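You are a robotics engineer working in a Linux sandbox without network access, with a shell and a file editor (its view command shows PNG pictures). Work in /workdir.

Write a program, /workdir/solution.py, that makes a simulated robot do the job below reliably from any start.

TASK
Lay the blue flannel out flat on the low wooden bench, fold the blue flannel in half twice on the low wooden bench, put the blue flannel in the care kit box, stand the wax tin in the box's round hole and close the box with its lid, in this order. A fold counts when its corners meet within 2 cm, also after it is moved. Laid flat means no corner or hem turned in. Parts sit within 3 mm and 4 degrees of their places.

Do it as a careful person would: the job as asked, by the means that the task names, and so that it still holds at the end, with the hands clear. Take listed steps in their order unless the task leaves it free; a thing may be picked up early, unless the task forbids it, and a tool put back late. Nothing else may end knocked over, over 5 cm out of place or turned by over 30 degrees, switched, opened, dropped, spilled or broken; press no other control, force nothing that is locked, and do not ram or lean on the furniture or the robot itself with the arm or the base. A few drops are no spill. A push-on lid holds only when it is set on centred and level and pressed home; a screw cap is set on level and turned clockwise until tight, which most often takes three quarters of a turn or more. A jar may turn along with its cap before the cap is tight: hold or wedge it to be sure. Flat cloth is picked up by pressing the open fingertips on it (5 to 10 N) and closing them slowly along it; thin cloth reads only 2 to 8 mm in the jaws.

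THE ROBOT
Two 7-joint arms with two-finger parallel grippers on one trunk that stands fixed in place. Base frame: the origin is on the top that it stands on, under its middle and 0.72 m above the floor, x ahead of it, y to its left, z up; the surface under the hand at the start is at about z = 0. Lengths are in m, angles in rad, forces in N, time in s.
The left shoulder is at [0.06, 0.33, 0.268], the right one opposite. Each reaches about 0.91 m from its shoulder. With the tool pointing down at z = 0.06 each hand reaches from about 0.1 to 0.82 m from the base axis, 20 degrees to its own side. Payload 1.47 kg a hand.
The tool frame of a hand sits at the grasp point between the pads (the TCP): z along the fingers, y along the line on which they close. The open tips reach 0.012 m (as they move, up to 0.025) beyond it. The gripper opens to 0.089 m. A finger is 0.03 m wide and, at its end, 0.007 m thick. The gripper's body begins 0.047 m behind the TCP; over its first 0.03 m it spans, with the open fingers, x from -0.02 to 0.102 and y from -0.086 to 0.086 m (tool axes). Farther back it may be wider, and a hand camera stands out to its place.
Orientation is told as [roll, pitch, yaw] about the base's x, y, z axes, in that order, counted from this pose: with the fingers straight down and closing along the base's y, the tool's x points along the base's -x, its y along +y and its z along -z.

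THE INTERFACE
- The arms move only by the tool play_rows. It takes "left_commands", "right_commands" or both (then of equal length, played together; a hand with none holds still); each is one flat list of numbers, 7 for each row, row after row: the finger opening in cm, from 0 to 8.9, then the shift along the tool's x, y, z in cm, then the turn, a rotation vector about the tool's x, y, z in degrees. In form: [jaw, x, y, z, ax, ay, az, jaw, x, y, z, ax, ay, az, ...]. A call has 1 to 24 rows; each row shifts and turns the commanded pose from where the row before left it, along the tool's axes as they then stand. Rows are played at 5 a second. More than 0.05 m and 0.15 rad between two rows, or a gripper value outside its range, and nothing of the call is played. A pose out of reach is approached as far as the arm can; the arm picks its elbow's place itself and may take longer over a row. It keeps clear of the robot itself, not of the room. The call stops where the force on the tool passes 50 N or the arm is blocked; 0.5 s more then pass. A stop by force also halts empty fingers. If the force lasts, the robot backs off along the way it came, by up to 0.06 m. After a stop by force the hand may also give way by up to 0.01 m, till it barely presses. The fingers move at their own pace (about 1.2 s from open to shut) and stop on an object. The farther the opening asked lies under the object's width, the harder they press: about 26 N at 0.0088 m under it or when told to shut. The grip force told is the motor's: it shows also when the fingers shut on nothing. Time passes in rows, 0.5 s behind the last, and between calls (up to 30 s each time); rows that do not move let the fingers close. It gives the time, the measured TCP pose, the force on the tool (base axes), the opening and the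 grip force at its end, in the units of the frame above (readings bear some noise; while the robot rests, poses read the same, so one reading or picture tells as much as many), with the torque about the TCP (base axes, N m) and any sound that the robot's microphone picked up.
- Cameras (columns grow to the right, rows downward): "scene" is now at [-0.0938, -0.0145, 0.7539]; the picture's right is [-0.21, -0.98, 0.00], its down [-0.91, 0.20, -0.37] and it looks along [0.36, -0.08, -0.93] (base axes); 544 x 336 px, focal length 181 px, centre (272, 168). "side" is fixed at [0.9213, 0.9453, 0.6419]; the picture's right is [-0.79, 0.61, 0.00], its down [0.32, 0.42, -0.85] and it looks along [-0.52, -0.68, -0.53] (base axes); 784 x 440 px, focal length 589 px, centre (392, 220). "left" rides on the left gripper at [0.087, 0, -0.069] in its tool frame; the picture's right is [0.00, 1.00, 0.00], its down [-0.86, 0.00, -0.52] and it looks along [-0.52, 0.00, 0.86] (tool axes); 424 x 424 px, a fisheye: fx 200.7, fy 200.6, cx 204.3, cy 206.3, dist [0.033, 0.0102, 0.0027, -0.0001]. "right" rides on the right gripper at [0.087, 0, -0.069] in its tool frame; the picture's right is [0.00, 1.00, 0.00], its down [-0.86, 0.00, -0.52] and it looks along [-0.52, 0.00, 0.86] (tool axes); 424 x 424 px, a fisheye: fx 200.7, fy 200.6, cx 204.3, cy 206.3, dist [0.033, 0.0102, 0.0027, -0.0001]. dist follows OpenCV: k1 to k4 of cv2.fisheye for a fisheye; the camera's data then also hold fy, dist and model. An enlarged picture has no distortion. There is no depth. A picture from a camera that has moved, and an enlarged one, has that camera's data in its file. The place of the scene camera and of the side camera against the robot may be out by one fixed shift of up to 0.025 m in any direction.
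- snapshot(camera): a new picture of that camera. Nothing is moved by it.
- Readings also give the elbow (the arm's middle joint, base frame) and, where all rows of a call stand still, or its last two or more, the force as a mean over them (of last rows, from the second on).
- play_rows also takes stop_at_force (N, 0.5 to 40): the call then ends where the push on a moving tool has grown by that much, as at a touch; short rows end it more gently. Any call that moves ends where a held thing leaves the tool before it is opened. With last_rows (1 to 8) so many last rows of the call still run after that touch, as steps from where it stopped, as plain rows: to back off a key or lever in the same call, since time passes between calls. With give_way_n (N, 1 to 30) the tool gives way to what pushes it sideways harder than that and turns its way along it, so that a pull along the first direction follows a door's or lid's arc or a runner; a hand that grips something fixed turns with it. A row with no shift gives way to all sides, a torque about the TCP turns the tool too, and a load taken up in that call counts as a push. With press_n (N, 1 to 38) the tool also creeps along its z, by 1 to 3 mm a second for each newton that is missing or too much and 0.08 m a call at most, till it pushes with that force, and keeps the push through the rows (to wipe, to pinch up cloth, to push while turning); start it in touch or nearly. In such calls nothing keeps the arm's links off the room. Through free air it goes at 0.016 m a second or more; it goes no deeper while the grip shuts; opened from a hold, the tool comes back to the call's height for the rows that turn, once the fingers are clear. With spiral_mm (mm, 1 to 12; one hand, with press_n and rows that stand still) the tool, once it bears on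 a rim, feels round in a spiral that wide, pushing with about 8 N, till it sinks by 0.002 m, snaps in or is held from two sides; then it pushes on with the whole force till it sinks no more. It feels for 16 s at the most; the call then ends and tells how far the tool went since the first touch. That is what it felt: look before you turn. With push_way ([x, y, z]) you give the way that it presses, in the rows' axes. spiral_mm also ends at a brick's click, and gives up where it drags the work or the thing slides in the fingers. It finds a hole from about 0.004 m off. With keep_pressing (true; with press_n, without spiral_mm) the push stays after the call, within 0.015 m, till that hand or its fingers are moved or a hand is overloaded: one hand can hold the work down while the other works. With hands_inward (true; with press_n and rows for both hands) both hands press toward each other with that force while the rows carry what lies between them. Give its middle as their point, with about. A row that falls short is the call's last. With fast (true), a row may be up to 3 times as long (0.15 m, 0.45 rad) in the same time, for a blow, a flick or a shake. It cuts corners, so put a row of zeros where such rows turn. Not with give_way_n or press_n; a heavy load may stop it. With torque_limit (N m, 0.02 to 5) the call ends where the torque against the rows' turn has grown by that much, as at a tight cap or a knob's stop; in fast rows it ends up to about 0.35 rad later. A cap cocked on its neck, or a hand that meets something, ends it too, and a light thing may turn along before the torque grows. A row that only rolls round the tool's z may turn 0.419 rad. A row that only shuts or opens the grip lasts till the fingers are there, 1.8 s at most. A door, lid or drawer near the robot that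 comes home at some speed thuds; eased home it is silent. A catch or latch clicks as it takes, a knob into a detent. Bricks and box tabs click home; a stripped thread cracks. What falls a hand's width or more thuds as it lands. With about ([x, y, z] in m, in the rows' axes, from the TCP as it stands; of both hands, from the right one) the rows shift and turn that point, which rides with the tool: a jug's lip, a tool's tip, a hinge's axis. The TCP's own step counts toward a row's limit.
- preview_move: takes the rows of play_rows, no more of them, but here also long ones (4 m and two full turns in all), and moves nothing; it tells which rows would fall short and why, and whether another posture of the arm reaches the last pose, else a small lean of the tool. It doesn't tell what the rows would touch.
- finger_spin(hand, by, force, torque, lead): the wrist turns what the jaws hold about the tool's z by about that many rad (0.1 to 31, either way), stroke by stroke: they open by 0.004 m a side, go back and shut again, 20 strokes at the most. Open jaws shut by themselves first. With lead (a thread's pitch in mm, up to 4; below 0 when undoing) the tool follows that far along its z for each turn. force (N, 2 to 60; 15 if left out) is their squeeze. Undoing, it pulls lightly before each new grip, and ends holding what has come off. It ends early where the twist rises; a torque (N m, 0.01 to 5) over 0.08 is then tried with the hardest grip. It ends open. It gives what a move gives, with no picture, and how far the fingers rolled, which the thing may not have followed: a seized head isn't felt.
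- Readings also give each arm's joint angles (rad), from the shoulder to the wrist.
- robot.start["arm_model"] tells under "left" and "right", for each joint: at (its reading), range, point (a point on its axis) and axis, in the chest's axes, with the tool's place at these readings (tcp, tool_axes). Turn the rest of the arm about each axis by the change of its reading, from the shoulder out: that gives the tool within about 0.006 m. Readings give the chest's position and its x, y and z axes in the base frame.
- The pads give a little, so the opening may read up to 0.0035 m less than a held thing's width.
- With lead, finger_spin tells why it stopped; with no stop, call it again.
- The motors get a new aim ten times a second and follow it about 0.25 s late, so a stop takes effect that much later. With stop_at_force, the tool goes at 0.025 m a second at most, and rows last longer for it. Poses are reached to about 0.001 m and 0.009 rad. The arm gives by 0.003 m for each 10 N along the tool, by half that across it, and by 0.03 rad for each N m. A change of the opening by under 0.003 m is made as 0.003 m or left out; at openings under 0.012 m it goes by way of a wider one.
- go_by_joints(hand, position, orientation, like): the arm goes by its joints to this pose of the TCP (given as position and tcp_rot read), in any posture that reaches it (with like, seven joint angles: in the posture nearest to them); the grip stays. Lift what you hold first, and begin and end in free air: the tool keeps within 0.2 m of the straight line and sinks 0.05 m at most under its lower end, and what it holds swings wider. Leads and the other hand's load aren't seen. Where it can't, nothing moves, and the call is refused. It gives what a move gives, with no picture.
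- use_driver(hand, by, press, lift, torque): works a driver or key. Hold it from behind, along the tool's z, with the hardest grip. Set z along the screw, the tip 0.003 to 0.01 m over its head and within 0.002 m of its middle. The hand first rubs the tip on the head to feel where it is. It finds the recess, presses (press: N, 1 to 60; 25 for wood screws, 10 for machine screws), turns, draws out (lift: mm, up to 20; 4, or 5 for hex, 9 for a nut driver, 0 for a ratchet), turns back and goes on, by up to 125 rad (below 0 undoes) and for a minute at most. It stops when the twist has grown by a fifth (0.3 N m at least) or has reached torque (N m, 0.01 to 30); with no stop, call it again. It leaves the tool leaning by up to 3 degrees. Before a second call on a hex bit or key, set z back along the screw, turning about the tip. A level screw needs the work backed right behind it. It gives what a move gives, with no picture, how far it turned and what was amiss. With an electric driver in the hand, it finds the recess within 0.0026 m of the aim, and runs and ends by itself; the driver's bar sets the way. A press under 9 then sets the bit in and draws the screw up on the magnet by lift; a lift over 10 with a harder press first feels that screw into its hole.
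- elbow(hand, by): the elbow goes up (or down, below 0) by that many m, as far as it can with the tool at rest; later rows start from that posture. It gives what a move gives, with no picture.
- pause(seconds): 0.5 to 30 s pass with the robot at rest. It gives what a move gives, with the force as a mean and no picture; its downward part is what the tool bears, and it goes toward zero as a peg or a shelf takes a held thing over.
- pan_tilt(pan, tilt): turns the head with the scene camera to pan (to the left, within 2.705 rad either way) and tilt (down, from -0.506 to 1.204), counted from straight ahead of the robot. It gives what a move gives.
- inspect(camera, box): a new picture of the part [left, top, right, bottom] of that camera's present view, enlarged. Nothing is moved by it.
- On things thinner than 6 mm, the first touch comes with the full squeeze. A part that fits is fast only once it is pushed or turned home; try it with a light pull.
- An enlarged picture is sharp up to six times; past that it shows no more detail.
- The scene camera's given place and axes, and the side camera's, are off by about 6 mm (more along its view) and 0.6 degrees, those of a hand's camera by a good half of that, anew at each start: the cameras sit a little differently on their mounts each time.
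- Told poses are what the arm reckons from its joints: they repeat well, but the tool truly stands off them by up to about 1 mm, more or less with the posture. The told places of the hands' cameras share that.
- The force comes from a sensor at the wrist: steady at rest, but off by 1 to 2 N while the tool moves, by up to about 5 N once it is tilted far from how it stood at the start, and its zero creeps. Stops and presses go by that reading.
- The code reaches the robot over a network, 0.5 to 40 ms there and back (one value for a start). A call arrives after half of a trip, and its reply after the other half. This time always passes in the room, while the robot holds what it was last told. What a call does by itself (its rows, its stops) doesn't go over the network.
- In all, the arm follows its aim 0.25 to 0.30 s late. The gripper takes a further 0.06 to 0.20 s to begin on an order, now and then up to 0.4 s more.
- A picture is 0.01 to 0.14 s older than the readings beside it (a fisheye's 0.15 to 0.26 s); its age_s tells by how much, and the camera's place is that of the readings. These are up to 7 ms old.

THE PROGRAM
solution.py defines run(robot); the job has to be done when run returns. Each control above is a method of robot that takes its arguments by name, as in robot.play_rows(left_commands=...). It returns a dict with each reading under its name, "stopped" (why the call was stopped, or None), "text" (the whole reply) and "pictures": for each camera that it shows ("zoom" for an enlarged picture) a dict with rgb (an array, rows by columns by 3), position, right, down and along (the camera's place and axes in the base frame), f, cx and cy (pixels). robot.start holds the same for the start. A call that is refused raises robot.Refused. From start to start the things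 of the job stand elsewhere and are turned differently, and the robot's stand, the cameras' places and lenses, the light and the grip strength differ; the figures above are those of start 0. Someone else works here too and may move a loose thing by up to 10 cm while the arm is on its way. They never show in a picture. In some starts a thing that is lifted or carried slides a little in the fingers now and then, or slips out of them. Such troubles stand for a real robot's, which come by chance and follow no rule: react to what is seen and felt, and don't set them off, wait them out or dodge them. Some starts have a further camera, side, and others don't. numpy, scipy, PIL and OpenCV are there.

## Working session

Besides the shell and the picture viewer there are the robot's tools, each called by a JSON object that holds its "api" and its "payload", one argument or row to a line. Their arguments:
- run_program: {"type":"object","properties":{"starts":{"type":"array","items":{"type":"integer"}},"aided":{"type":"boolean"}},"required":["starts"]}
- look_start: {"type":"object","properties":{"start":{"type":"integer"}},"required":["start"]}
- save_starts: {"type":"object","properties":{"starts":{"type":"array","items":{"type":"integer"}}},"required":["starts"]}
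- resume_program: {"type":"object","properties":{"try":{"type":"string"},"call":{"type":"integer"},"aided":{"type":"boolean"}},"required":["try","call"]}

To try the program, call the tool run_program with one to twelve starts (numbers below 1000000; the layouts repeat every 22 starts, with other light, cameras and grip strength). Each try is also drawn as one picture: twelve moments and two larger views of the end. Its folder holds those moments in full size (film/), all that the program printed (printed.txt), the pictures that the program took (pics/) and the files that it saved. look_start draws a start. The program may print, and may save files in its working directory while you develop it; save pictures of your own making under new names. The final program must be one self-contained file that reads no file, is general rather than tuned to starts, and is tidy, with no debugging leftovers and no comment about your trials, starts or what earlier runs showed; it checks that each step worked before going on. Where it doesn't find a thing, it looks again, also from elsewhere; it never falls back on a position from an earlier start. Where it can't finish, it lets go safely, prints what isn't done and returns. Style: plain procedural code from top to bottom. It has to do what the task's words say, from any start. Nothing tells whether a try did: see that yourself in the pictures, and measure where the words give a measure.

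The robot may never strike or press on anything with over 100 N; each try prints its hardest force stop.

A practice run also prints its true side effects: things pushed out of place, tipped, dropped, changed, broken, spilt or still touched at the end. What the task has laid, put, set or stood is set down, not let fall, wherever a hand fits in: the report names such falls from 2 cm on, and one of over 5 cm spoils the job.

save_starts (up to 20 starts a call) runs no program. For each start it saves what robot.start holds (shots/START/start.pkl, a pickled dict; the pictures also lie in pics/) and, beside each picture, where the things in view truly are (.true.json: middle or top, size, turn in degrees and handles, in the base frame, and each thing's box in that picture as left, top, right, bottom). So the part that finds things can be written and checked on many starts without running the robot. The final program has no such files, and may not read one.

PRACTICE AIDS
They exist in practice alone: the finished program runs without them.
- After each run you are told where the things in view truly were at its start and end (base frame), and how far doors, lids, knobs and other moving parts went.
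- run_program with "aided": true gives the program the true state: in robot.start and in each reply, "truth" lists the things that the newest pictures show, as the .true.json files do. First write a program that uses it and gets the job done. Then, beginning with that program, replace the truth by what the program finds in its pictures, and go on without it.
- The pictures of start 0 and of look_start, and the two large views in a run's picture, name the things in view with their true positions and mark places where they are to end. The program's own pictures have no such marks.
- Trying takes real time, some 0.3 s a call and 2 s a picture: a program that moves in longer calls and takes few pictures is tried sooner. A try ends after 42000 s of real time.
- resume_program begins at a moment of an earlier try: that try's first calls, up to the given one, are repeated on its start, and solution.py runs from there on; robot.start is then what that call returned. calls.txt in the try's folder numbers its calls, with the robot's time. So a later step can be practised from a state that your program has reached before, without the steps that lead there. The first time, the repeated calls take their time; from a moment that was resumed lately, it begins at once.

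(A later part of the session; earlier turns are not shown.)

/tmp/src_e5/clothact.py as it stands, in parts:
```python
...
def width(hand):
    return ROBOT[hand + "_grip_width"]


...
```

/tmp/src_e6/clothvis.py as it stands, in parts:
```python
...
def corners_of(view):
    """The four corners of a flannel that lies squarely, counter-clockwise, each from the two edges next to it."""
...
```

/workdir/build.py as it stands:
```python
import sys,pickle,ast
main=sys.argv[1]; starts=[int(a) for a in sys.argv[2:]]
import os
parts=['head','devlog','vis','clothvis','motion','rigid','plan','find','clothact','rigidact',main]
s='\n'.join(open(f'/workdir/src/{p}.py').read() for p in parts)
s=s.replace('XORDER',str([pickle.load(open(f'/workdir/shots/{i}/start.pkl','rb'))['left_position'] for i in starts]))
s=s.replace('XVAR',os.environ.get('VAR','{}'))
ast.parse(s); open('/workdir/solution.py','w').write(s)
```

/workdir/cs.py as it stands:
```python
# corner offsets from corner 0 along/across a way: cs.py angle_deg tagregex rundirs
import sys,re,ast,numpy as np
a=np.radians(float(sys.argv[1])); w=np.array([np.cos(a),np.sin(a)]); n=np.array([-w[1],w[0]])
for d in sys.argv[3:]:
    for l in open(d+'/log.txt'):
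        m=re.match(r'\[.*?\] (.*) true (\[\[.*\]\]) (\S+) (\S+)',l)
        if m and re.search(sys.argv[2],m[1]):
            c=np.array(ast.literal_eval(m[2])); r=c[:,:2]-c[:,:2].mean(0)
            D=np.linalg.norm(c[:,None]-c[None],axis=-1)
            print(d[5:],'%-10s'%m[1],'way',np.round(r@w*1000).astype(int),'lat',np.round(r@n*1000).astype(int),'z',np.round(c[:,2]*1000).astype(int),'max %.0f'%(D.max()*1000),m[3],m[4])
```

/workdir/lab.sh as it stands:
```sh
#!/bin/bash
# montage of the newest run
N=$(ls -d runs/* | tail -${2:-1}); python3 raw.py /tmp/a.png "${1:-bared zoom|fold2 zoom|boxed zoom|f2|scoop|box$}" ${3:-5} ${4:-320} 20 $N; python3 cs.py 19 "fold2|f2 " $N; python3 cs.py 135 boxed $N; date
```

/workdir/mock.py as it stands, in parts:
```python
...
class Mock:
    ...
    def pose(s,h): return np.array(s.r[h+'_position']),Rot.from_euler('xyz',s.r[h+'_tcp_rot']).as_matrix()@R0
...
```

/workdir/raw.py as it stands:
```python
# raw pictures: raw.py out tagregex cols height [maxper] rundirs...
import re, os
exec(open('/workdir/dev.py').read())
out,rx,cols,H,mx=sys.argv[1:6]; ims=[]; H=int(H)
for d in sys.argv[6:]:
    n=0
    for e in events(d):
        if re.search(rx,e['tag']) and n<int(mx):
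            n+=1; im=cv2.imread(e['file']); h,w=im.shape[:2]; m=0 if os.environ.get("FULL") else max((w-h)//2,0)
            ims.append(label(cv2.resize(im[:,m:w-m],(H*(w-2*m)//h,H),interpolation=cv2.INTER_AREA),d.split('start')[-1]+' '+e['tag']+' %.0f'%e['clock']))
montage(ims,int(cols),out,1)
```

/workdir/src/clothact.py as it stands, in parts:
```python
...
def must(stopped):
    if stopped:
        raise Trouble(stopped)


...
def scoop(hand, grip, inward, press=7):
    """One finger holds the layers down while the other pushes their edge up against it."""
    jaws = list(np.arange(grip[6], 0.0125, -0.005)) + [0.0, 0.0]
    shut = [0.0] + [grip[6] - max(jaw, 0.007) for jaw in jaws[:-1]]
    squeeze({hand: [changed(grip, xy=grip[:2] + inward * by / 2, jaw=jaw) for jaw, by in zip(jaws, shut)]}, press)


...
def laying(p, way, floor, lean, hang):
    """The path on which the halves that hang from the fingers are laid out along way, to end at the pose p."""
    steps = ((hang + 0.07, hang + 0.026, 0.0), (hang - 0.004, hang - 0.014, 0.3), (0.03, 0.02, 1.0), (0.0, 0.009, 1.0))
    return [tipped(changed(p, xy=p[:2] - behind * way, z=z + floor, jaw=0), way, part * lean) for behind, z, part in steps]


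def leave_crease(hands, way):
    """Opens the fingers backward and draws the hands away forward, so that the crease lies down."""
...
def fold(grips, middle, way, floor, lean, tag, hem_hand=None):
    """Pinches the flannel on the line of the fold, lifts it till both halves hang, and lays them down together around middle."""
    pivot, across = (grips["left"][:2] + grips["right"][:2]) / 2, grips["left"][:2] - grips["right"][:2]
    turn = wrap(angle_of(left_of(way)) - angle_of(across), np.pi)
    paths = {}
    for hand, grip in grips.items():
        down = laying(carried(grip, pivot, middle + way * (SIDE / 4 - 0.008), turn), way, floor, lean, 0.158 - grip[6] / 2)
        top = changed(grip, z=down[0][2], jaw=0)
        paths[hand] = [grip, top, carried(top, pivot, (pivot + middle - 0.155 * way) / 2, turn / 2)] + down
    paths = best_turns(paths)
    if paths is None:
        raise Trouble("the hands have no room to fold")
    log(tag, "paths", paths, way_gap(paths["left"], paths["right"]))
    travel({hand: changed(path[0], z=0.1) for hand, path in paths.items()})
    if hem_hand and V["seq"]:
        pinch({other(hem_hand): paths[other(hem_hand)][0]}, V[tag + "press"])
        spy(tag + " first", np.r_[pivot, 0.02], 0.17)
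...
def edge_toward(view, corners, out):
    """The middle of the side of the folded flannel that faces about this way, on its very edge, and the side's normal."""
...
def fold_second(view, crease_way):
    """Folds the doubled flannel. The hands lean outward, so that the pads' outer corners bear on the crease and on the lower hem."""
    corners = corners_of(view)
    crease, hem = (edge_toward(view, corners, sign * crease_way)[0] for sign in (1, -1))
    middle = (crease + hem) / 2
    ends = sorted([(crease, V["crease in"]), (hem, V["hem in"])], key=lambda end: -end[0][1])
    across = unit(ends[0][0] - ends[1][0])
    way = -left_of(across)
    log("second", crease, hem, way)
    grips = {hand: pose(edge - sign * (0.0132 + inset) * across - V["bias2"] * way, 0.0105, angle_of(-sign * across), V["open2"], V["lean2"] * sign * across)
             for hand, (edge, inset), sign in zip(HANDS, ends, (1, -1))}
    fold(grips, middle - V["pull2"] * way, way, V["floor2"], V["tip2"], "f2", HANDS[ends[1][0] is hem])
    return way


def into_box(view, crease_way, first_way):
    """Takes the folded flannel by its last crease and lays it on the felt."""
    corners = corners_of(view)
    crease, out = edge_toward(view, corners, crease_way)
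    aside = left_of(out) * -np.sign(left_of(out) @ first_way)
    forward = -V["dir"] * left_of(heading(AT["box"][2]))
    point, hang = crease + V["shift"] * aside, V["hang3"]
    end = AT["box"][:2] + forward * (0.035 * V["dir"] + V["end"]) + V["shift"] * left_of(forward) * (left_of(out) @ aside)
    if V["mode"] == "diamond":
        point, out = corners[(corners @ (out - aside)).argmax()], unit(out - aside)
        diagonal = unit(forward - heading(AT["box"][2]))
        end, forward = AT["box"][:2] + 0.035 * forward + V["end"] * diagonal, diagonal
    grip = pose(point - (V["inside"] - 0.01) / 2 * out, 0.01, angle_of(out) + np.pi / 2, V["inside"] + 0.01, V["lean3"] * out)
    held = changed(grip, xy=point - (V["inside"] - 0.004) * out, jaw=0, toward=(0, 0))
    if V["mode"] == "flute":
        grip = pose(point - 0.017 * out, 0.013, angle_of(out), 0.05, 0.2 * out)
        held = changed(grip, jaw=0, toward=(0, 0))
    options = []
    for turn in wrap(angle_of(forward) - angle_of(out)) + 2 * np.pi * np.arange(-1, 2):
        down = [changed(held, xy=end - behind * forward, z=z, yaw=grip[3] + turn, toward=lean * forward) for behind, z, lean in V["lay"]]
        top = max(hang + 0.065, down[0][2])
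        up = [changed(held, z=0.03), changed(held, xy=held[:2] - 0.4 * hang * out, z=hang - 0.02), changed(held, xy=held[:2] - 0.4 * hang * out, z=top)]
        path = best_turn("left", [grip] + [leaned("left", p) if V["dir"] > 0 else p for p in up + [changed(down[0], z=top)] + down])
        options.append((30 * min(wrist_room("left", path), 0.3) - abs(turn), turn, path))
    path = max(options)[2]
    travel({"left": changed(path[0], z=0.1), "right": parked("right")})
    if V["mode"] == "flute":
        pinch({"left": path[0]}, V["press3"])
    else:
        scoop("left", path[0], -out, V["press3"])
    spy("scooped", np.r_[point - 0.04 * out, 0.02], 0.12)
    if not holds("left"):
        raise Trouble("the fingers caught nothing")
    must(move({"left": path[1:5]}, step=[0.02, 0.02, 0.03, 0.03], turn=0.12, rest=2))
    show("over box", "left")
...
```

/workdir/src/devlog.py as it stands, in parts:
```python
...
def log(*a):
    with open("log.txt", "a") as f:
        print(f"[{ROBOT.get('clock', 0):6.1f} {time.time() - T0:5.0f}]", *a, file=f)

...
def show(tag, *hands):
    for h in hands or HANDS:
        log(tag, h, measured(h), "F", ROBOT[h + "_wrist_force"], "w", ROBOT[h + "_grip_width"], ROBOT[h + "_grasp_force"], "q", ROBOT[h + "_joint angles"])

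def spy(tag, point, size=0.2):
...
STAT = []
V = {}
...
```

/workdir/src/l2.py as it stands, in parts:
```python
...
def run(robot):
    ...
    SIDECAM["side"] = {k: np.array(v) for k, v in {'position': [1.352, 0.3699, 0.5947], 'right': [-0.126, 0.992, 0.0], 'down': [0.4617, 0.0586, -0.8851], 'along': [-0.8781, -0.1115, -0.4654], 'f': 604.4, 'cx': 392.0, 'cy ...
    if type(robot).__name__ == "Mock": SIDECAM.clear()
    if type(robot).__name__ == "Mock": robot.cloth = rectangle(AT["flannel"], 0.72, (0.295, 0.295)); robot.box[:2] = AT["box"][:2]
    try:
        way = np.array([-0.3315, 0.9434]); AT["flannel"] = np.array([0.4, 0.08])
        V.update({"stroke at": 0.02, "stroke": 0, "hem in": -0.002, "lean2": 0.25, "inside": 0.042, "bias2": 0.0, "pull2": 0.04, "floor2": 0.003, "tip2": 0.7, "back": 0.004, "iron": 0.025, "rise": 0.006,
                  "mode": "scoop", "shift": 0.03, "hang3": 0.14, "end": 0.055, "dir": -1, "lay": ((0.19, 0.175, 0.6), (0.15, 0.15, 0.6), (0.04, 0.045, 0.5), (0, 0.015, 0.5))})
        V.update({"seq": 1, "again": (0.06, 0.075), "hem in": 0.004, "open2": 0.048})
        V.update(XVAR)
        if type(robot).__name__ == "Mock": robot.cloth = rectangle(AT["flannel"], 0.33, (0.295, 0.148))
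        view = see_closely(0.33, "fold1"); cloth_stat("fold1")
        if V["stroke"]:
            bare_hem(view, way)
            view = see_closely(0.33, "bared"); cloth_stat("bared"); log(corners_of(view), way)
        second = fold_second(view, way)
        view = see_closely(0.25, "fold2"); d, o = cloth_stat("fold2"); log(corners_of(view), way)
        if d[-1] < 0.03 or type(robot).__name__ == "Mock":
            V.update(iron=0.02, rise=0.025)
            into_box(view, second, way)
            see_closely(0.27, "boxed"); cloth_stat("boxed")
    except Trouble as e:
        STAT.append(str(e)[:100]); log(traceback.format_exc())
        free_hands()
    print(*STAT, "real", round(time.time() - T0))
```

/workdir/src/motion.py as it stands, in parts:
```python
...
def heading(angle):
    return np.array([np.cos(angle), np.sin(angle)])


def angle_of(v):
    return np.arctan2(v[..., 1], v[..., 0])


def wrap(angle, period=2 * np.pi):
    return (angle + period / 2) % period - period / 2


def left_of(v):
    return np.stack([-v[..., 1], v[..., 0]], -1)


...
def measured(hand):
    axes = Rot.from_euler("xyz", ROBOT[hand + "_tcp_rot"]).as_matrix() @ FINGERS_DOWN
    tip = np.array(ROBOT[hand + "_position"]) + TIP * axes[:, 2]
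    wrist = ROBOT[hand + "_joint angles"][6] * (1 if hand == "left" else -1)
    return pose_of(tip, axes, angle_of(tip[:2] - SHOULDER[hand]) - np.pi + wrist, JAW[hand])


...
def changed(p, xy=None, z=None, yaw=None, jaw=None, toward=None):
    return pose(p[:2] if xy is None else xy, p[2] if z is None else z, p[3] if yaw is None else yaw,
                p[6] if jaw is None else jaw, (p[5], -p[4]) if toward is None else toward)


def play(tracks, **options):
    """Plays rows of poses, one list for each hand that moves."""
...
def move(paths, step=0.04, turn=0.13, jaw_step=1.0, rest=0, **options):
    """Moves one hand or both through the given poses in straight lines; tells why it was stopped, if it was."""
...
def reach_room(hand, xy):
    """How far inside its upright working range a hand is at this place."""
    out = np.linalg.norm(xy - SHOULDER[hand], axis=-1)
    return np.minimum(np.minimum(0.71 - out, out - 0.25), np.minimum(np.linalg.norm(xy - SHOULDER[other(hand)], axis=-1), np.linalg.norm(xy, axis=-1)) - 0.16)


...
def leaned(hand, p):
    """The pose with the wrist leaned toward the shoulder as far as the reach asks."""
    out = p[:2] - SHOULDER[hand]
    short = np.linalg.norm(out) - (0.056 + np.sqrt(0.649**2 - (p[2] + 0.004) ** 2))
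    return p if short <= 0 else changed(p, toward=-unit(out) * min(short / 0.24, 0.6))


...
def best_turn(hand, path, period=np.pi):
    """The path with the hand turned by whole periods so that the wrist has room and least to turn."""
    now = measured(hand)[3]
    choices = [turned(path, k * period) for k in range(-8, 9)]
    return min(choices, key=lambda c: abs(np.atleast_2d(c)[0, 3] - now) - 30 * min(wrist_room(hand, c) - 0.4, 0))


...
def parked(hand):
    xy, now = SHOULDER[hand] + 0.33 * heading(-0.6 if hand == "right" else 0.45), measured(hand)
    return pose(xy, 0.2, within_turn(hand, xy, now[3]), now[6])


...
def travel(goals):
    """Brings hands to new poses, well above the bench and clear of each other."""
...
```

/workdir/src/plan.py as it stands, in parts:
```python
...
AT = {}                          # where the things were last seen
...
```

View /tmp/a.png

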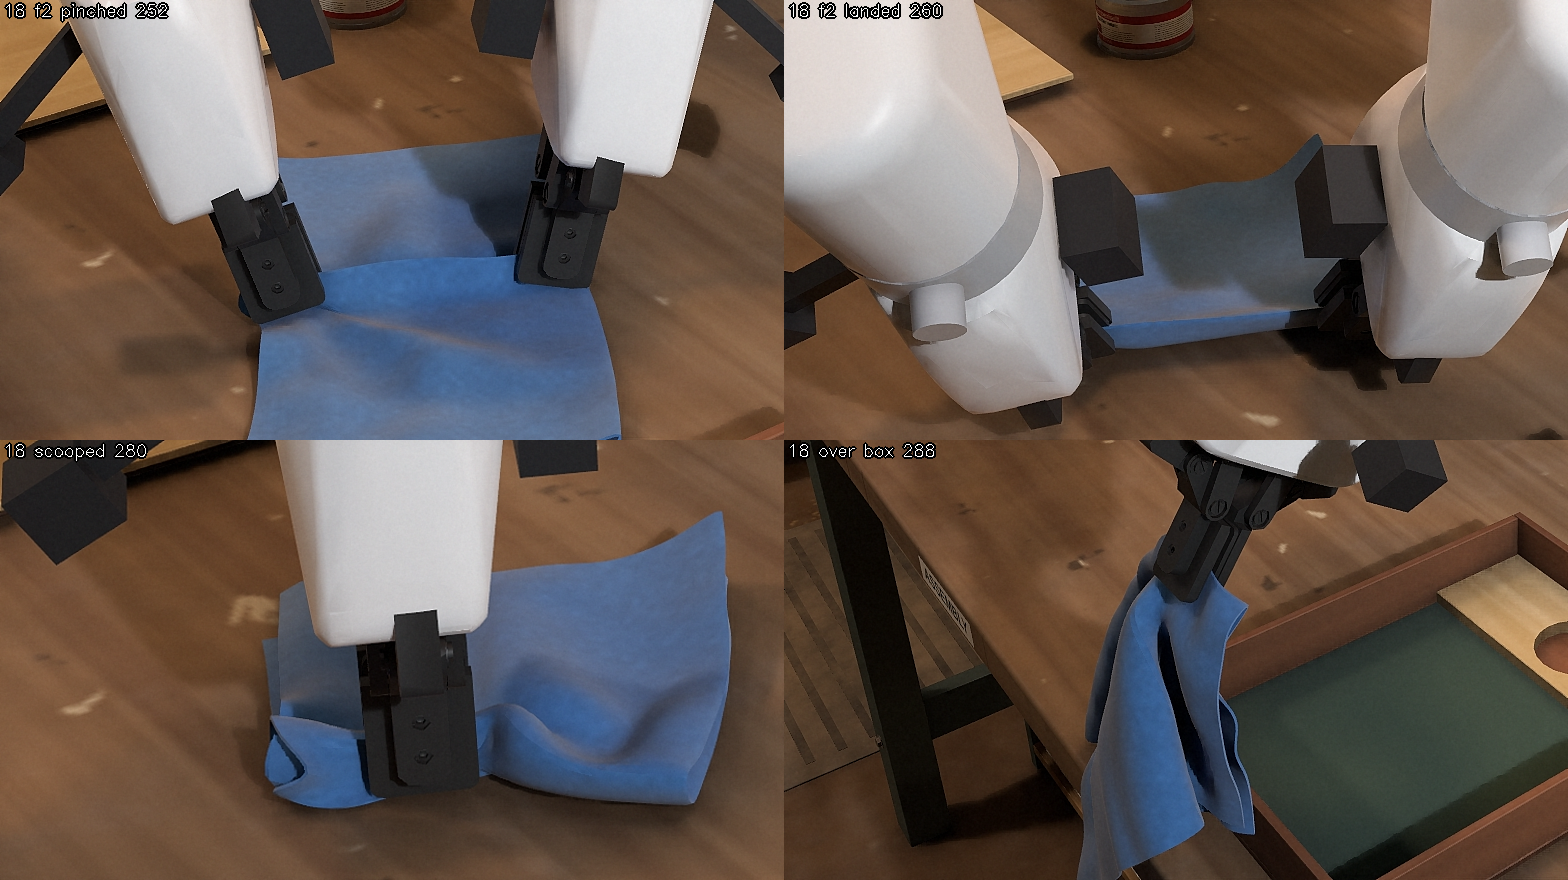

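```bash
cd /workdir && awk '{print}' runs/020_start18/moves.txt | sed -E 's/\] \[[^]]*\]/]/g' | cut -c1-170 | tail -32; tail -22 runs/020_start18/calls.txt | cut -c1-200
```

```text
231.6 play_rows l [ 0.359  0.066  0.236 -2.81 ] 0.0883 0.0 r [ 0.333 -0.516  0.2   -2.817] 0.0301 0.1
234.3 go_by_joints l [ 0.377  0.139  0.1   -1.238] 0.0883 0.0 r [ 0.333 -0.516  0.2   -2.817] 0.0301 0.1
237.9 go_by_joints l [ 0.377  0.14   0.1   -1.238] 0.0883 0.1 r [ 0.415  0.031  0.1   -4.377] 0.0301 0.2
239.1 play_rows l [ 0.377  0.139  0.05  -1.232] 0.048 0.0 r [ 0.415  0.03   0.1   -4.375] 0.0301 0.0
241.2 play_rows l [ 0.377  0.139  0.011 -1.232] 0.048 0.0 r [ 0.415  0.03   0.1   -4.375] 0.0301 0.1
244.9 play_rows l [ 0.38   0.138  0.004 -1.234] 0.0037 28.1 r [ 0.415  0.03   0.1   -4.375] 0.0301 0.1
246.0 play_rows l [ 0.38   0.138  0.004 -1.234] 0.0037 28.1 r [ 0.416  0.03   0.05  -4.375] 0.048 0.0
248.1 play_rows l [ 0.38   0.138  0.004 -1.235] 0.0037 27.3 r [ 0.415  0.03   0.01  -4.376] 0.048 0.0
252.3 play_rows l [ 0.38   0.138  0.004 -1.234] 0.0037 27.7 r [ 0.418  0.034  0.006 -4.377] 0.0047 17.4
256.2 play_rows l [ 0.209  0.079  0.163 -1.239] 0.0037 28.2 r [ 0.246 -0.029  0.162 -4.378] 0.0043 28.1
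259.8 play_rows l [ 0.401  0.148  0.012 -1.145] 0.0037 27.4 r [ 0.438  0.04   0.013 -4.461] 0.004 27.4
260.9 play_rows l [ 0.397  0.149  0.012 -1.142] 0.0155 0.1 r [ 0.438  0.036  0.014 -4.465] 0.0161 0.0
262.9 play_rows l [ 0.422  0.155  0.101 -1.142] 0.0155 0.0 r [ 0.458  0.046  0.1   -4.464] 0.0161 0.1
265.6 go_by_joints l [ 0.422  0.155  0.1   -1.144] 0.0155 0.0 r [ 0.332 -0.516  0.2   -4.464] 0.0161 0.0
267.2 go_by_joints l [ 0.369  0.017  0.157 -1.438] 0.0155 0.1 r [ 0.332 -0.516  0.2   -4.464] 0.0161 0.1
268.9 play_rows l [ 0.37   0.018  0.156 -1.438] 0.0887 0.1 r [ 0.332 -0.516  0.2   -4.464] 0.0161 0.0
273.3 go_by_joints l [ 0.431  0.061  0.1   -4.372] 0.0887 0.0 r [ 0.332 -0.516  0.2   -4.464] 0.0161 0.1
274.2 play_rows l [ 0.431  0.061  0.051 -4.372] 0.0521 0.1 r [ 0.332 -0.516  0.2   -4.464] 0.0161 0.1
276.4 play_rows l [ 0.431  0.061  0.009 -4.372] 0.0521 0.1 r [ 0.332 -0.516  0.2   -4.464] 0.0161 0.1
280.3 play_rows l [ 0.412  0.052  0.003 -4.37 ] 0.0099 25.1 r [ 0.332 -0.516  0.2   -4.464] 0.0161 0.1
285.6 play_rows l [ 0.695  0.121  0.198 -2.921] 0.0025 4.8 r [ 0.332 -0.516  0.2   -4.464] 0.0161 0.2
287.6 play_rows l [ 0.826  0.154  0.197 -2.361] 0.0028 5.1 r [ 0.332 -0.516  0.2   -4.464] 0.0161 0.1
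291.3 play_rows l [ 0.692  0.288  0.015 -2.349] 0.0028 4.6 r [ 0.332 -0.516  0.2   -4.464] 0.0161 0.0
292.5 play_rows l [ 0.695  0.286  0.017 -2.349] 0.0155 0.0 r [ 0.332 -0.516  0.2   -4.464] 0.0161 0.0
294.4 play_rows l [ 0.68   0.3    0.1   -2.349] 0.0155 0.1 r [ 0.332 -0.516  0.2   -4.464] 0.0161 0.0
296.1 go_by_joints l [ 0.692  0.217  0.176 -2.346] 0.0155 0.0 r [ 0.332 -0.516  0.2   -4.464] 0.0161 0.1
297.8 play_rows l [ 0.692  0.217  0.176 -2.346] 0.0887 0.1 r [ 0.332 -0.516  0.2   -4.464] 0.0161 0.0
299.6 go_by_joints l [ 0.672  0.152  0.225 -2.346] 0.0887 0.1 r [ 0.332 -0.516  0.2   -4.464] 0.0161 0.3
301.1 play_rows l [ 0.673  0.15   0.226 -2.346] 0.0887 0.1 r [ 0.332 -0.516  0.2   -4.464] 0.0161 0.1
155 268.9 s play_rows
156 268.9 s snapshot
157 268.9 s inspect
158 273.3 s go_by_joints
159 274.2 s play_rows
160 276.4 s play_rows
161 280.3 s play_rows
162 280.3 s inspect
163 285.6 s play_rows
164 287.6 s play_rows
165 287.6 s inspect
166 291.3 s play_rows
167 291.3 s inspect
168 292.5 s play_rows
169 294.4 s play_rows
170 296.1 s go_by_joints
171 297.8 s play_rows
172 297.8 s snapshot
173 299.6 s go_by_joints
174 301.1 s play_rows
175 301.1 s snapshot
176 301.1 s inspect
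```

```bash
cd /workdir && python3 - <<'E'
s=open('src/clothact.py').read()
i=s.index('def into_box(')
s=s[:i]+'''def into_box(view, crease_way, first_way):
    """Takes the folded flannel by its last crease and draws it over the box's near wall onto the felt."""
    corners = corners_of(view)
    crease, out = edge_toward(view, corners, crease_way)
    aside = left_of(out) * -np.sign(left_of(out) @ first_way)
    forward = heading(AT["box"][2])
    point = crease + V["shift"] * aside
    felt = AT["box"][:2] - 0.035 * left_of(forward) + V["shift"] * left_of(forward) * (left_of(out) @ aside)
    grip = pose(point - (V["inside"] - 0.01) / 2 * out, 0.01, angle_of(out) + np.pi / 2, V["inside"] + 0.01, V["lean3"] * out)
    held = changed(grip, xy=point - 0.02 * out, z=0.04, jaw=0, toward=(0, 0))
    yaw = grip[3] + wrap(angle_of(forward) - angle_of(out))
    over = [pose(felt + ahead * forward, z, yaw, 0, lean * forward) for ahead, z, lean in V["over"]]
    path = best_turn("left", [grip, held] + [p if reach_room("left", p[:2]) > 0 else leaned("left", p) for p in over])
    travel({"left": changed(path[0], z=0.1), "right": parked("right")})
    scoop("left", path[0], -out, V["press3"])
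    spy("scooped", np.r_[point - 0.04 * out, 0.02], 0.12)
    must(move({"left": path[1]}, step=0.015, rest=2))
    show("scoop lifted", "left"); STAT.append("%.1f" % (width("left") * 1000))
    spy("scoop lifted", np.r_[point - 0.04 * out, 0.02], 0.12)
    for k in range(2, len(path)):
        must(move({"left": path[k]}, step=0.02))
        if k in V["spies"]:
            spy("%d box" % k, np.r_[path[k][:2] - 0.05 * forward, 0.04], 0.16)
            STAT.append("%.1f" % (width("left") * 1000))
    leave_crease(["left"], forward)
    AT["flannel"] = felt
'''
open('src/clothact.py','w').write(s)
s=open('src/l2.py').read()
s=s.replace('''        V.update(XVAR)''','''        V.update({"open2": 0.066, "shift": 0.015, "inside": 0.052, "spies": (2, 4, 5, 6), "over": ((-0.2, 0.04, 0), (-0.135, 0.085, 0), (-0.07, 0.085, 0), (0.02, 0.05, 0), (0.062, 0.017, 0.2))})
        V.update(XVAR)''').replace("d[-1] < 0.03","d[-1] < 0.04")
open('src/l2.py','w').write(s)
E
VAR='{}' python3 build.py l2 && python3 mock.py 18 | tail -3
```

```text
 l2.5 2.5 2.5 2.5 2.5 2.5 boxed[150 150 150 150 212 212] o0.99 z10
 real 1
18 clock 60
```

{"api": "resume_program", "payload": {
  "try": "010_start18",
  "call": 133,
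  "aided": true
}}

```text
start 18: the program ran to its end; ended at 302 s after 44 calls; force stops 0; side effects: none; picture: runs/021_start18/film.png
truly, at the start (base frame, m): blue flannel middle [0.408, 0.036, 0.02], its own corners [[0.391, -0.051, 0.009], [0.468, 0.023, 0.003], [0.429, 0.147, 0.001], [0.32, -0.008, 0.003]], 30% lying open; low wooden bench top [0.297, 0.17, 0.0], turned 45.0 degrees; care kit box inside top [0.711, 0.23, 0.005], turned 45.0 degrees; red wax tin middle [0.12, -0.018, 0.016], turned 53.0 degrees; maple box lid middle [0.208, -0.213, 0.018], turned -135.0 degrees
truly, at the end (base frame, m): blue flannel middle [0.709, 0.232, 0.01], its own corners [[0.725, 0.139, 0.006], [0.693, 0.134, 0.006], [0.678, 0.132, 0.013], [0.703, 0.135, 0.01]], 28% lying open; low wooden bench top [0.297, 0.17, 0.0], turned 45.0 degrees; care kit box inside top [0.711, 0.23, 0.005], turned 45.0 degrees; red wax tin middle [0.12, -0.018, 0.016], turned 53.0 degrees; maple box lid middle [0.208, -0.213, 0.018], turned -135.0 degrees; care kit box middle [0.686, 0.254, 0.022], turned 45.0 degrees
fold1[  5   9 292 296 298 302] o0.52 z14
 l4.3 r4.3 fold2[ 4  9 13 24 26 34] o0.27 z24
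 l10.9 10.5 8.4 8.4 8.4 the left hand fell short real 920
```

```bash
cd /workdir && sed -i 's/cs.py 135 boxed/cs.py 45 "box"/' lab.sh && ./lab.sh "" 1 6 280
```

```text
021_start18 f2 first   way [-145  140  146 -141] lat [-2  1  4 -2] z [2 6 3 1] max 291 0.028 0.46
021_start18 f2 pinched way [-120  114  125 -120] lat [-4  1  4 -1] z [2 7 2 1] max 245 0.033 0.41
021_start18 f2 top     way [-16  16   2  -3] lat [-2 -2  6 -2] z [32 36 19 29] max 33 0.178 0.06
021_start18 f2 landed  way [ -3  21 -12  -6] lat [-3 -4  6  0] z [3 1 1 3] max 34 0.031 0.25
021_start18 fold2      way [ -3  20 -12  -5] lat [-3 -4  7  0] z [3 1 1 4] max 34 0.27 0.024
021_start18 2 box      way [ 11  10 -17  -5] lat [-17  -3  18   2] z [1 1 1 3] max 44 0.068 0.24
021_start18 4 box      way [ 19   4 -21  -2] lat [-13   1  13  -2] z [6 1 1 1] max 48 0.112 0.2
021_start18 5 box      way [ 19  -8 -11   0] lat [-15   4  14  -2] z [ 6  6 27 11] max 47 0.077 0.23
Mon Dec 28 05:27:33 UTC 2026
```

View /tmp/a.png

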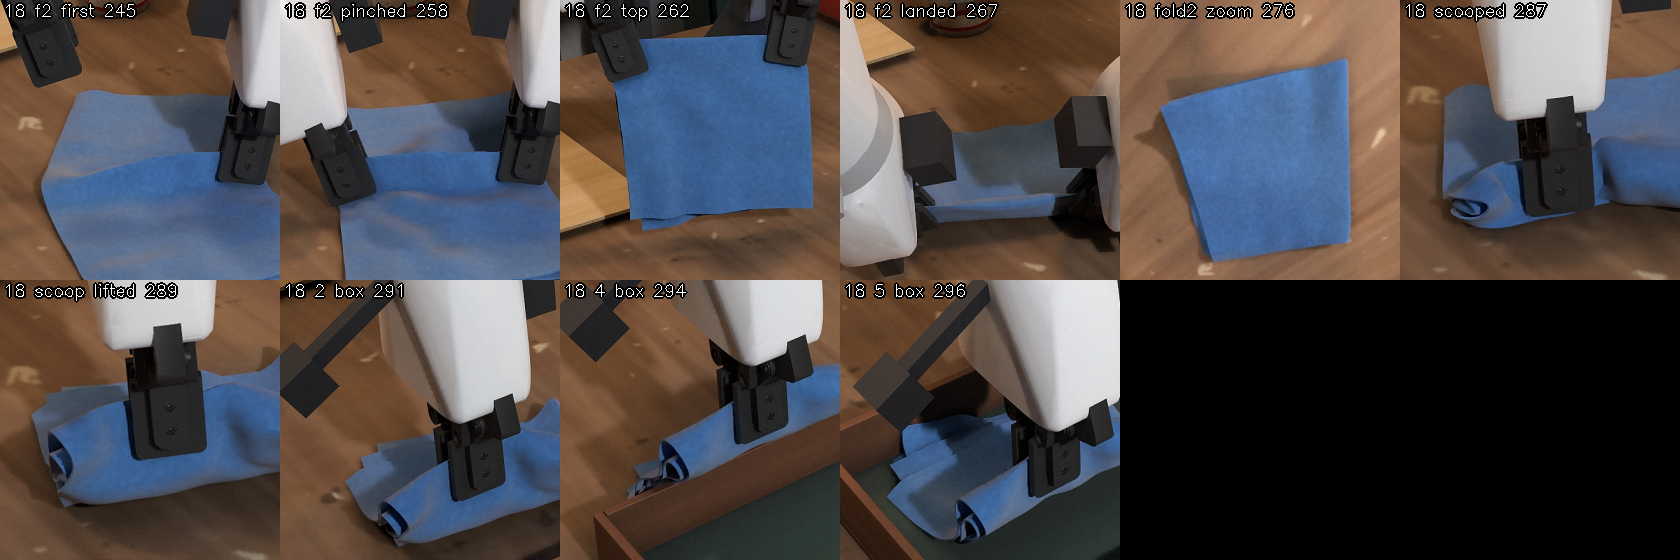

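```bash
cd /workdir && python3 - <<'E'
s=open('src/clothact.py').read()
s=s.replace('''steps = ((hang + 0.07, hang + 0.026, 0.0), (hang - 0.004, hang - 0.014, 0.3), (0.03, 0.02, 1.0), (0.0, 0.009, 1.0))''','''steps = ((hang + 0.105, hang + 0.018, 0.0), (hang - 0.02, hang - 0.026, 0.3), (0.025, 0.02, 1.0), (0.0, 0.009, 1.0))''')
s=s.replace('''    way = -left_of(across)
    log("second"''','''    way = left_of(across)
    log("second"''')
s=s.replace('''(pivot + middle - 0.155 * way) / 2''','''(pivot + middle - 0.17 * way) / 2''')
s=s.replace('''    crease, out = edge_toward(view, corners, crease_way)
    aside''','''    crease, out = edge_toward(view, corners, -crease_way)
    aside''')
s=s.replace('''[p if reach_room("left", p[:2]) > 0 else leaned("left", p) for p in over]''','''[leaned("left", p) for p in over]''')
s=s.replace('''    leave_crease(["left"], forward)
    AT["flannel"] = felt
''','''    p = measured("left")
    track = [changed(p, xy=p[:2] + forward * jaw / 2, jaw=jaw) for jaw in np.arange(0.014, V["unroll"], 0.006)]
    play({"left": [p] * 3 + track + track[-1:]}, press_n=V["press4"])
    spy("opened box", np.r_[p[:2] - 0.03 * forward, 0.02], 0.13)
    move({"left": changed(measured("left"), z=0.1)}, step=0.02)
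    AT["flannel"] = felt
''')
open('src/clothact.py','w').write(s)
s=open('src/l2.py').read()
s=s.replace('''        V.update(XVAR)''','''        V.update({"open2": 0.041, "tip2": 0.35, "pull2": 0.0, "shift": 0.03, "inside": 0.042, "unroll": 0.045, "press4": 3, "again": (0.045, 0.06),
                  "over": ((-0.17, 0.04, 0), (-0.135, 0.08, 0), (-0.07, 0.08, 0), (0.0, 0.05, 0), (0.04, 0.014, 0.0))})
        V.update(XVAR)''')
open('src/l2.py','w').write(s)
E
VAR='{}' python3 build.py l2 && python3 mock.py 18 | tail -3
```

```text
 l2.5 2.5 2.5 2.5 2.5 2.5 boxed[150 150 150 150 212 212] o0.99 z10
 real 1
18 clock 61
```

{"api": "resume_program", "payload": {
  "try": "010_start18",
  "call": 133,
  "aided": true
}}

```text
start 18: the program ran to its end; ended at 299 s after 47 calls; force stops 0; side effects: none; picture: runs/022_start18/film.png
truly, at the start (base frame, m): blue flannel middle [0.408, 0.036, 0.02], its own corners [[0.391, -0.051, 0.009], [0.468, 0.023, 0.003], [0.429, 0.147, 0.001], [0.32, -0.008, 0.003]], 30% lying open; low wooden bench top [0.297, 0.17, 0.0], turned 45.0 degrees; care kit box inside top [0.711, 0.23, 0.005], turned 45.0 degrees; red wax tin middle [0.12, -0.018, 0.016], turned 53.0 degrees; maple box lid middle [0.208, -0.213, 0.018], turned -135.0 degrees
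truly, at the end (base frame, m): blue flannel middle [0.705, 0.199, 0.023], its own corners [[0.628, 0.149, 0.01], [0.801, 0.222, 0.036], [0.797, 0.232, 0.033], [0.798, 0.239, 0.006]], 27% lying open; low wooden bench top [0.297, 0.17, 0.0], turned 45.0 degrees; care kit box inside top [0.711, 0.23, 0.005], turned 45.0 degrees; red wax tin middle [0.12, -0.018, 0.016], turned 53.0 degrees; maple box lid middle [0.208, -0.213, 0.018], turned -135.0 degrees; care kit box middle [0.686, 0.254, 0.022], turned 45.0 degrees
fold1[  5   9 292 296 298 302] o0.52 z14
 l3.7 r4.7 fold2[ 7 10 11 11 14 16] o0.27 z20
 l4.7 4.0 4.0 4.0 4.0 4.0 boxed[ 11  28  35 190 190 192] o0.27 z60
 real 885
```

```bash
cd /workdir && sed -i 's/cs.py 19 "fold2|f2 "/cs.py 19 "fold2|f2 |scoop"/' lab.sh && ./lab.sh "" 1 6 280
```

```text
022_start18 f2 first   way [-148  143  150 -145] lat [ 0 -1  2  0] z [3 6 3 1] max 298 0.02 0.49
022_start18 f2 pinched way [-132  127  135 -131] lat [-1 -2  0  2] z [2 6 2 1] max 267 0.022 0.45
022_start18 f2 top     way [-11  11   2  -1] lat [ 4 -4 -1  1] z [16 31 13 14] max 27 0.169 0.07
022_start18 f2 landed  way [-4 -7  6  5] lat [-1 -3  0  5] z [ 1 10  4  2] max 17 0.028 0.25
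022_start18 fold2      way [-5 -7  6  5] lat [-1 -4 -1  5] z [ 1 10  5  2] max 16 0.27 0.02
022_start18 scooped    way [ 15 -17   1   2] lat [ -2 -10   4   9] z [ 8 31 26  2] max 40 0.036 0.24
022_start18 scoop lifted way [ 20 -18  -7   5] lat [-13  -6   9  10] z [ 9 64 59 32] max 67 0.065 0.25
022_start18 2 box      way [ 23 -19  -7   3] lat [-15  -5  11   9] z [ 8 69 64 35] max 74 0.07 0.24
022_start18 4 box      way [-28  -2  10  20] lat [-27  -2  15  13] z [  9 108 103  75] max 109 0.109 0.22
022_start18 5 box      way [-84  17  28  39] lat [ -1 -11   7   5] z [ 1 79 74 46] max 134 0.08 0.22
022_start18 6 box      way [-121   30   40   51] lat [ 43 -25  -8 -10] z [ 6 44 39 11] max 180 0.06 0.25
022_start18 opened box way [-134   40   44   50] lat [ 47 -24 -14 -10] z [10 36 33  6] max 192 0.06 0.27
022_start18 boxed      way [-134   40   44   50] lat [ 47 -24 -14 -10] z [10 36 33  6] max 192 0.27 0.06
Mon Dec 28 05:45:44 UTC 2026
```

View /tmp/a.png

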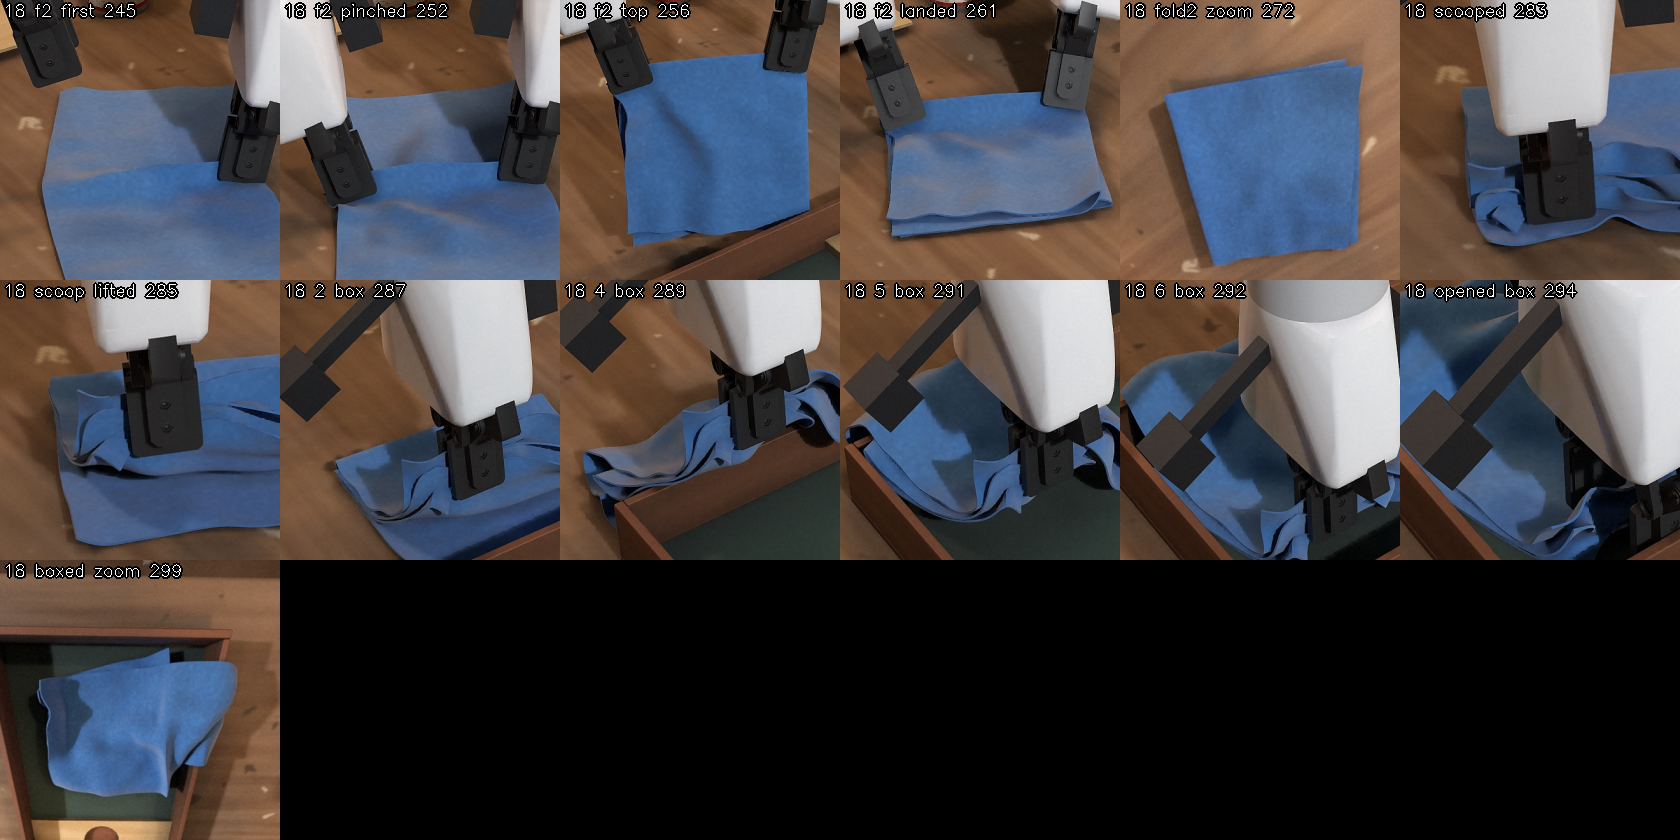

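```bash
cd /workdir && python3 - <<'E'
s=open('src/clothact.py').read()
s=s.replace('''    way = left_of(across)
    log("second"''','''    way = -left_of(across)
    log("second"''')
s=s.replace('''    crease, out = edge_toward(view, corners, -crease_way)
    aside''','''    crease, out = edge_toward(view, corners, crease_way)
    aside''')
i=s.index('''    p = measured("left")
    track = [changed(p, xy=p[:2] + forward * jaw''')
s=s[:i]+'''    leave_crease(["left"], forward)
    AT["flannel"] = felt
'''
open('src/clothact.py','w').write(s)
s=open('src/l2.py').read()
s=s.replace('''        V.update(XVAR)''','''        V.update({"tip2": 0.6, "pull2": 0.04, "shift": 0.015, "inside": 0.03,
                  "over": ((-0.17, 0.035, 0), (-0.135, 0.07, 0), (-0.07, 0.07, 0), (0.01, 0.05, 0), (0.055, 0.016, 0.0))})
        V.update(XVAR)''')
open('src/l2.py','w').write(s)
E
VAR='{}' python3 build.py l2 && python3 mock.py 18 | tail -3
```

```text
fold1[148 148 295 295 330 330] o0.99 z10
 the hands have no room to fold real 0
18 clock 6
```

{"api": "resume_program", "payload": {
  "try": "010_start18",
  "call": 133,
  "aided": true
}}

```text
start 18: the program ran to its end; ended at 235 s after 5 calls; force stops 0; side effects: none; picture: runs/023_start18/film.png
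truly, at the start (base frame, m): blue flannel middle [0.408, 0.036, 0.02], its own corners [[0.391, -0.051, 0.009], [0.468, 0.023, 0.003], [0.429, 0.147, 0.001], [0.32, -0.008, 0.003]], 30% lying open; low wooden bench top [0.297, 0.17, 0.0], turned 45.0 degrees; care kit box inside top [0.711, 0.23, 0.005], turned 45.0 degrees; red wax tin middle [0.12, -0.018, 0.016], turned 53.0 degrees; maple box lid middle [0.208, -0.213, 0.018], turned -135.0 degrees
truly, at the end (base frame, m): blue flannel middle [0.399, 0.083, 0.003], its own corners [[0.279, -0.033, 0.001], [0.559, 0.062, 0.007], [0.563, 0.069, 0.002], [0.281, -0.028, 0.001]], 52% lying open; low wooden bench top [0.297, 0.17, 0.0], turned 45.0 degrees; care kit box inside top [0.711, 0.23, 0.005], turned 45.0 degrees; red wax tin middle [0.12, -0.018, 0.016], turned 53.0 degrees; maple box lid middle [0.208, -0.213, 0.018], turned -135.0 degrees; care kit box middle [0.686, 0.254, 0.022], turned 45.0 degrees
fold1[  5   9 292 296 298 302] o0.52 z14
 the hands have no room to fold real 19
```

```bash
cd /workdir && ./lab.sh "fold2 zoom|boxed zoom|f2 [tl]|scoop|box$" 1 5 320
```

```text
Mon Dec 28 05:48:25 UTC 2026Traceback (most recent call last):
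  File "/workdir/raw.py", line 11, in <module>
    montage(ims,int(cols),out,1)
    ~~~~~~~^^^^^^^^^^^^^^^^^^^^^
  File "/workdir/m.py", line 4, in montage
    h=max(i.shape[0] for i in ims);w=max(i.shape[1] for i in ims)
ValueError: max() iterable argument is empty
```

View /tmp/a.png

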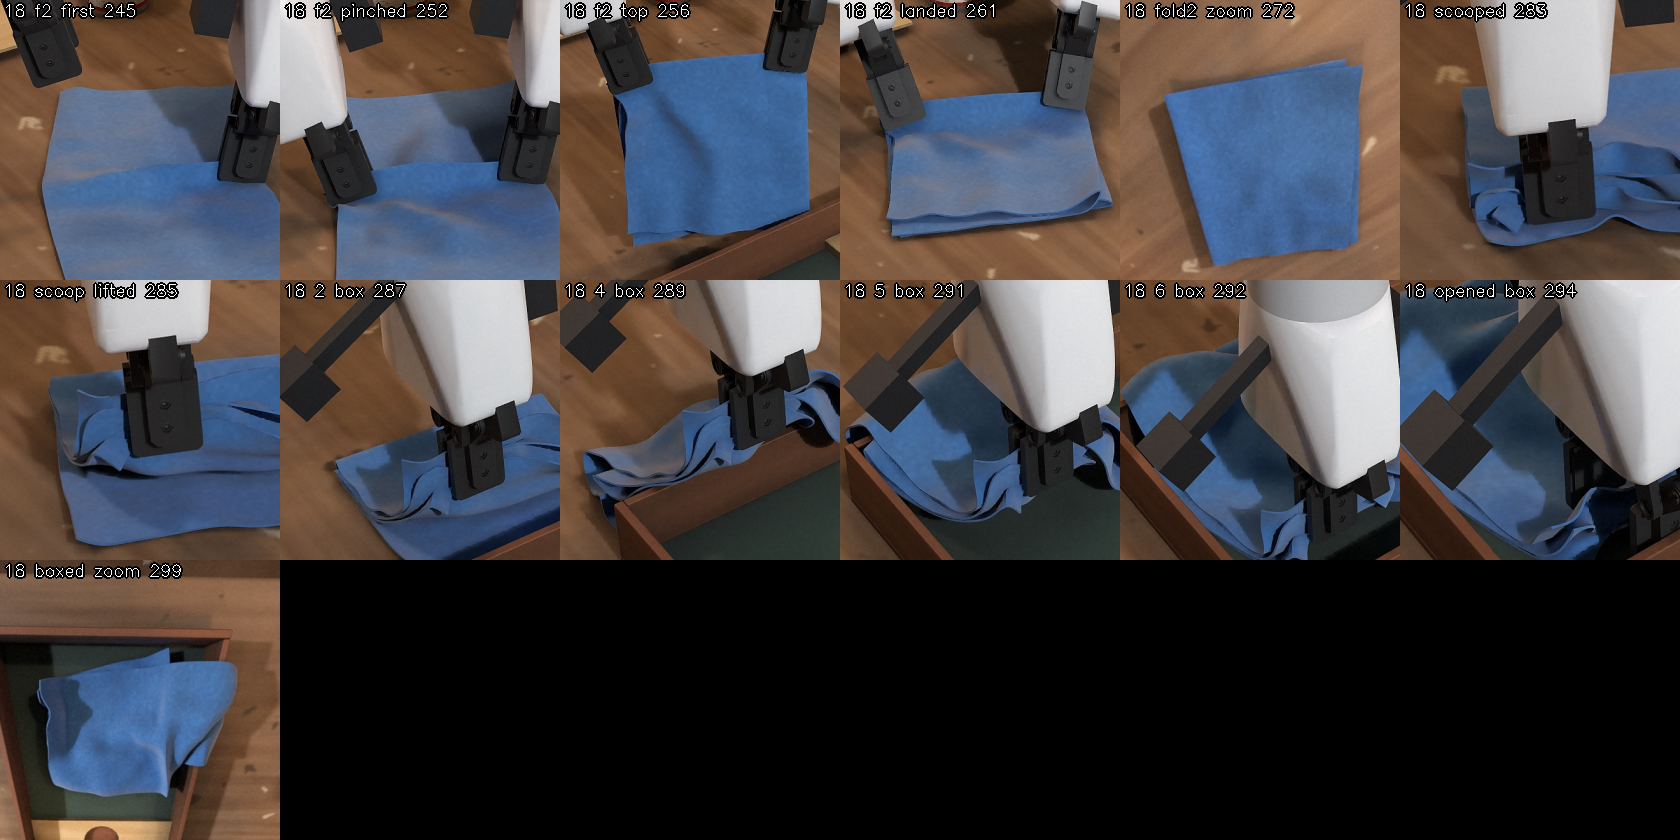

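```bash
cd /workdir && sed -i 's/"tip2": 0.6, "pull2": 0.04/"tip2": 0.6, "pull2": 0.01/' src/l2.py && VAR='{}' python3 build.py l2 && python3 mock.py 18 | tail -3
```

```text
 l2.5 2.5 2.5 2.5 2.5 2.5 boxed[150 150 150 150 212 212] o0.99 z10
 real 1
18 clock 60
```

{"api": "resume_program", "payload": {
  "try": "010_start18",
  "call": 133,
  "aided": true
}}

```text
start 18: the program ran to its end; ended at 295 s after 46 calls; force stops 0; side effects: none; picture: runs/024_start18/film.png
truly, at the start (base frame, m): blue flannel middle [0.408, 0.036, 0.02], its own corners [[0.391, -0.051, 0.009], [0.468, 0.023, 0.003], [0.429, 0.147, 0.001], [0.32, -0.008, 0.003]], 30% lying open; low wooden bench top [0.297, 0.17, 0.0], turned 45.0 degrees; care kit box inside top [0.711, 0.23, 0.005], turned 45.0 degrees; red wax tin middle [0.12, -0.018, 0.016], turned 53.0 degrees; maple box lid middle [0.208, -0.213, 0.018], turned -135.0 degrees
truly, at the end (base frame, m): blue flannel middle [0.717, 0.222, 0.009], its own corners [[0.723, 0.122, 0.012], [0.725, 0.126, 0.006], [0.721, 0.122, 0.007], [0.722, 0.121, 0.009]], 26% lying open; low wooden bench top [0.297, 0.17, 0.0], turned 45.0 degrees; care kit box inside top [0.711, 0.23, 0.005], turned 45.0 degrees; red wax tin middle [0.12, -0.018, 0.016], turned 53.0 degrees; maple box lid middle [0.208, -0.213, 0.018], turned -135.0 degrees; care kit box middle [0.686, 0.254, 0.022], turned 45.0 degrees
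fold1[  5   9 292 296 298 302] o0.52 z14
 l3.7 r4.3 fold2[ 4  4  8 18 20 21] o0.27 z27
 l6.5 4.0 4.0 4.0 4.0 4.0 boxed[2 3 5 6 7 7] o0.26 z20
 real 723
```

```bash
cd /workdir && ./lab.sh "fold2 zoom|boxed zoom|f2 [tl]|scoop|box$" 1 5 320
```

```text
024_start18 f2 first   way [-148  144  150 -145] lat [-1  0  3 -1] z [3 6 3 1] max 299 0.019 0.49
024_start18 f2 pinched way [-131  125  134 -127] lat [-2  0  2 -1] z [3 6 2 1] max 265 0.022 0.46
024_start18 f2 top     way [-14  11   3  -1] lat [ 4 -4 -1  1] z [20 34 16 18] max 30 0.172 0.07
024_start18 f2 landed  way [-3 13 -5 -5] lat [ 0 -5  4  1] z [6 1 1 4] max 21 0.028 0.26
024_start18 fold2      way [-3 14 -5 -5] lat [-1 -5  4  1] z [6 1 1 4] max 21 0.27 0.027
024_start18 scooped    way [-2 14 -6 -6] lat [-1 -5  4  2] z [7 1 1 2] max 22 0.028 0.25
024_start18 scoop lifted way [-2 14 -6 -6] lat [ 0 -4  3  1] z [6 1 1 4] max 21 0.049 0.23
024_start18 2 box      way [-2 12 -5 -5] lat [ 0 -7  5  2] z [6 1 1 3] max 20 0.051 0.22
024_start18 4 box      way [-3 14 -5 -6] lat [-3 -1  3  1] z [3 1 1 3] max 21 0.086 0.2
024_start18 5 box      way [-2  4 -1 -1] lat [-1  1  1 -1] z [12  6  7  9] max 9 0.066 0.21
024_start18 6 box      way [ 0  4 -2 -2] lat [ 0  1  1 -1] z [12  6  7  9] max 7 0.034 0.24
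024_start18 boxed      way [ 0  4 -2 -2] lat [-1  1  1 -1] z [12  6  7  9] max 7 0.26 0.02
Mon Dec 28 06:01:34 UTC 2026
```

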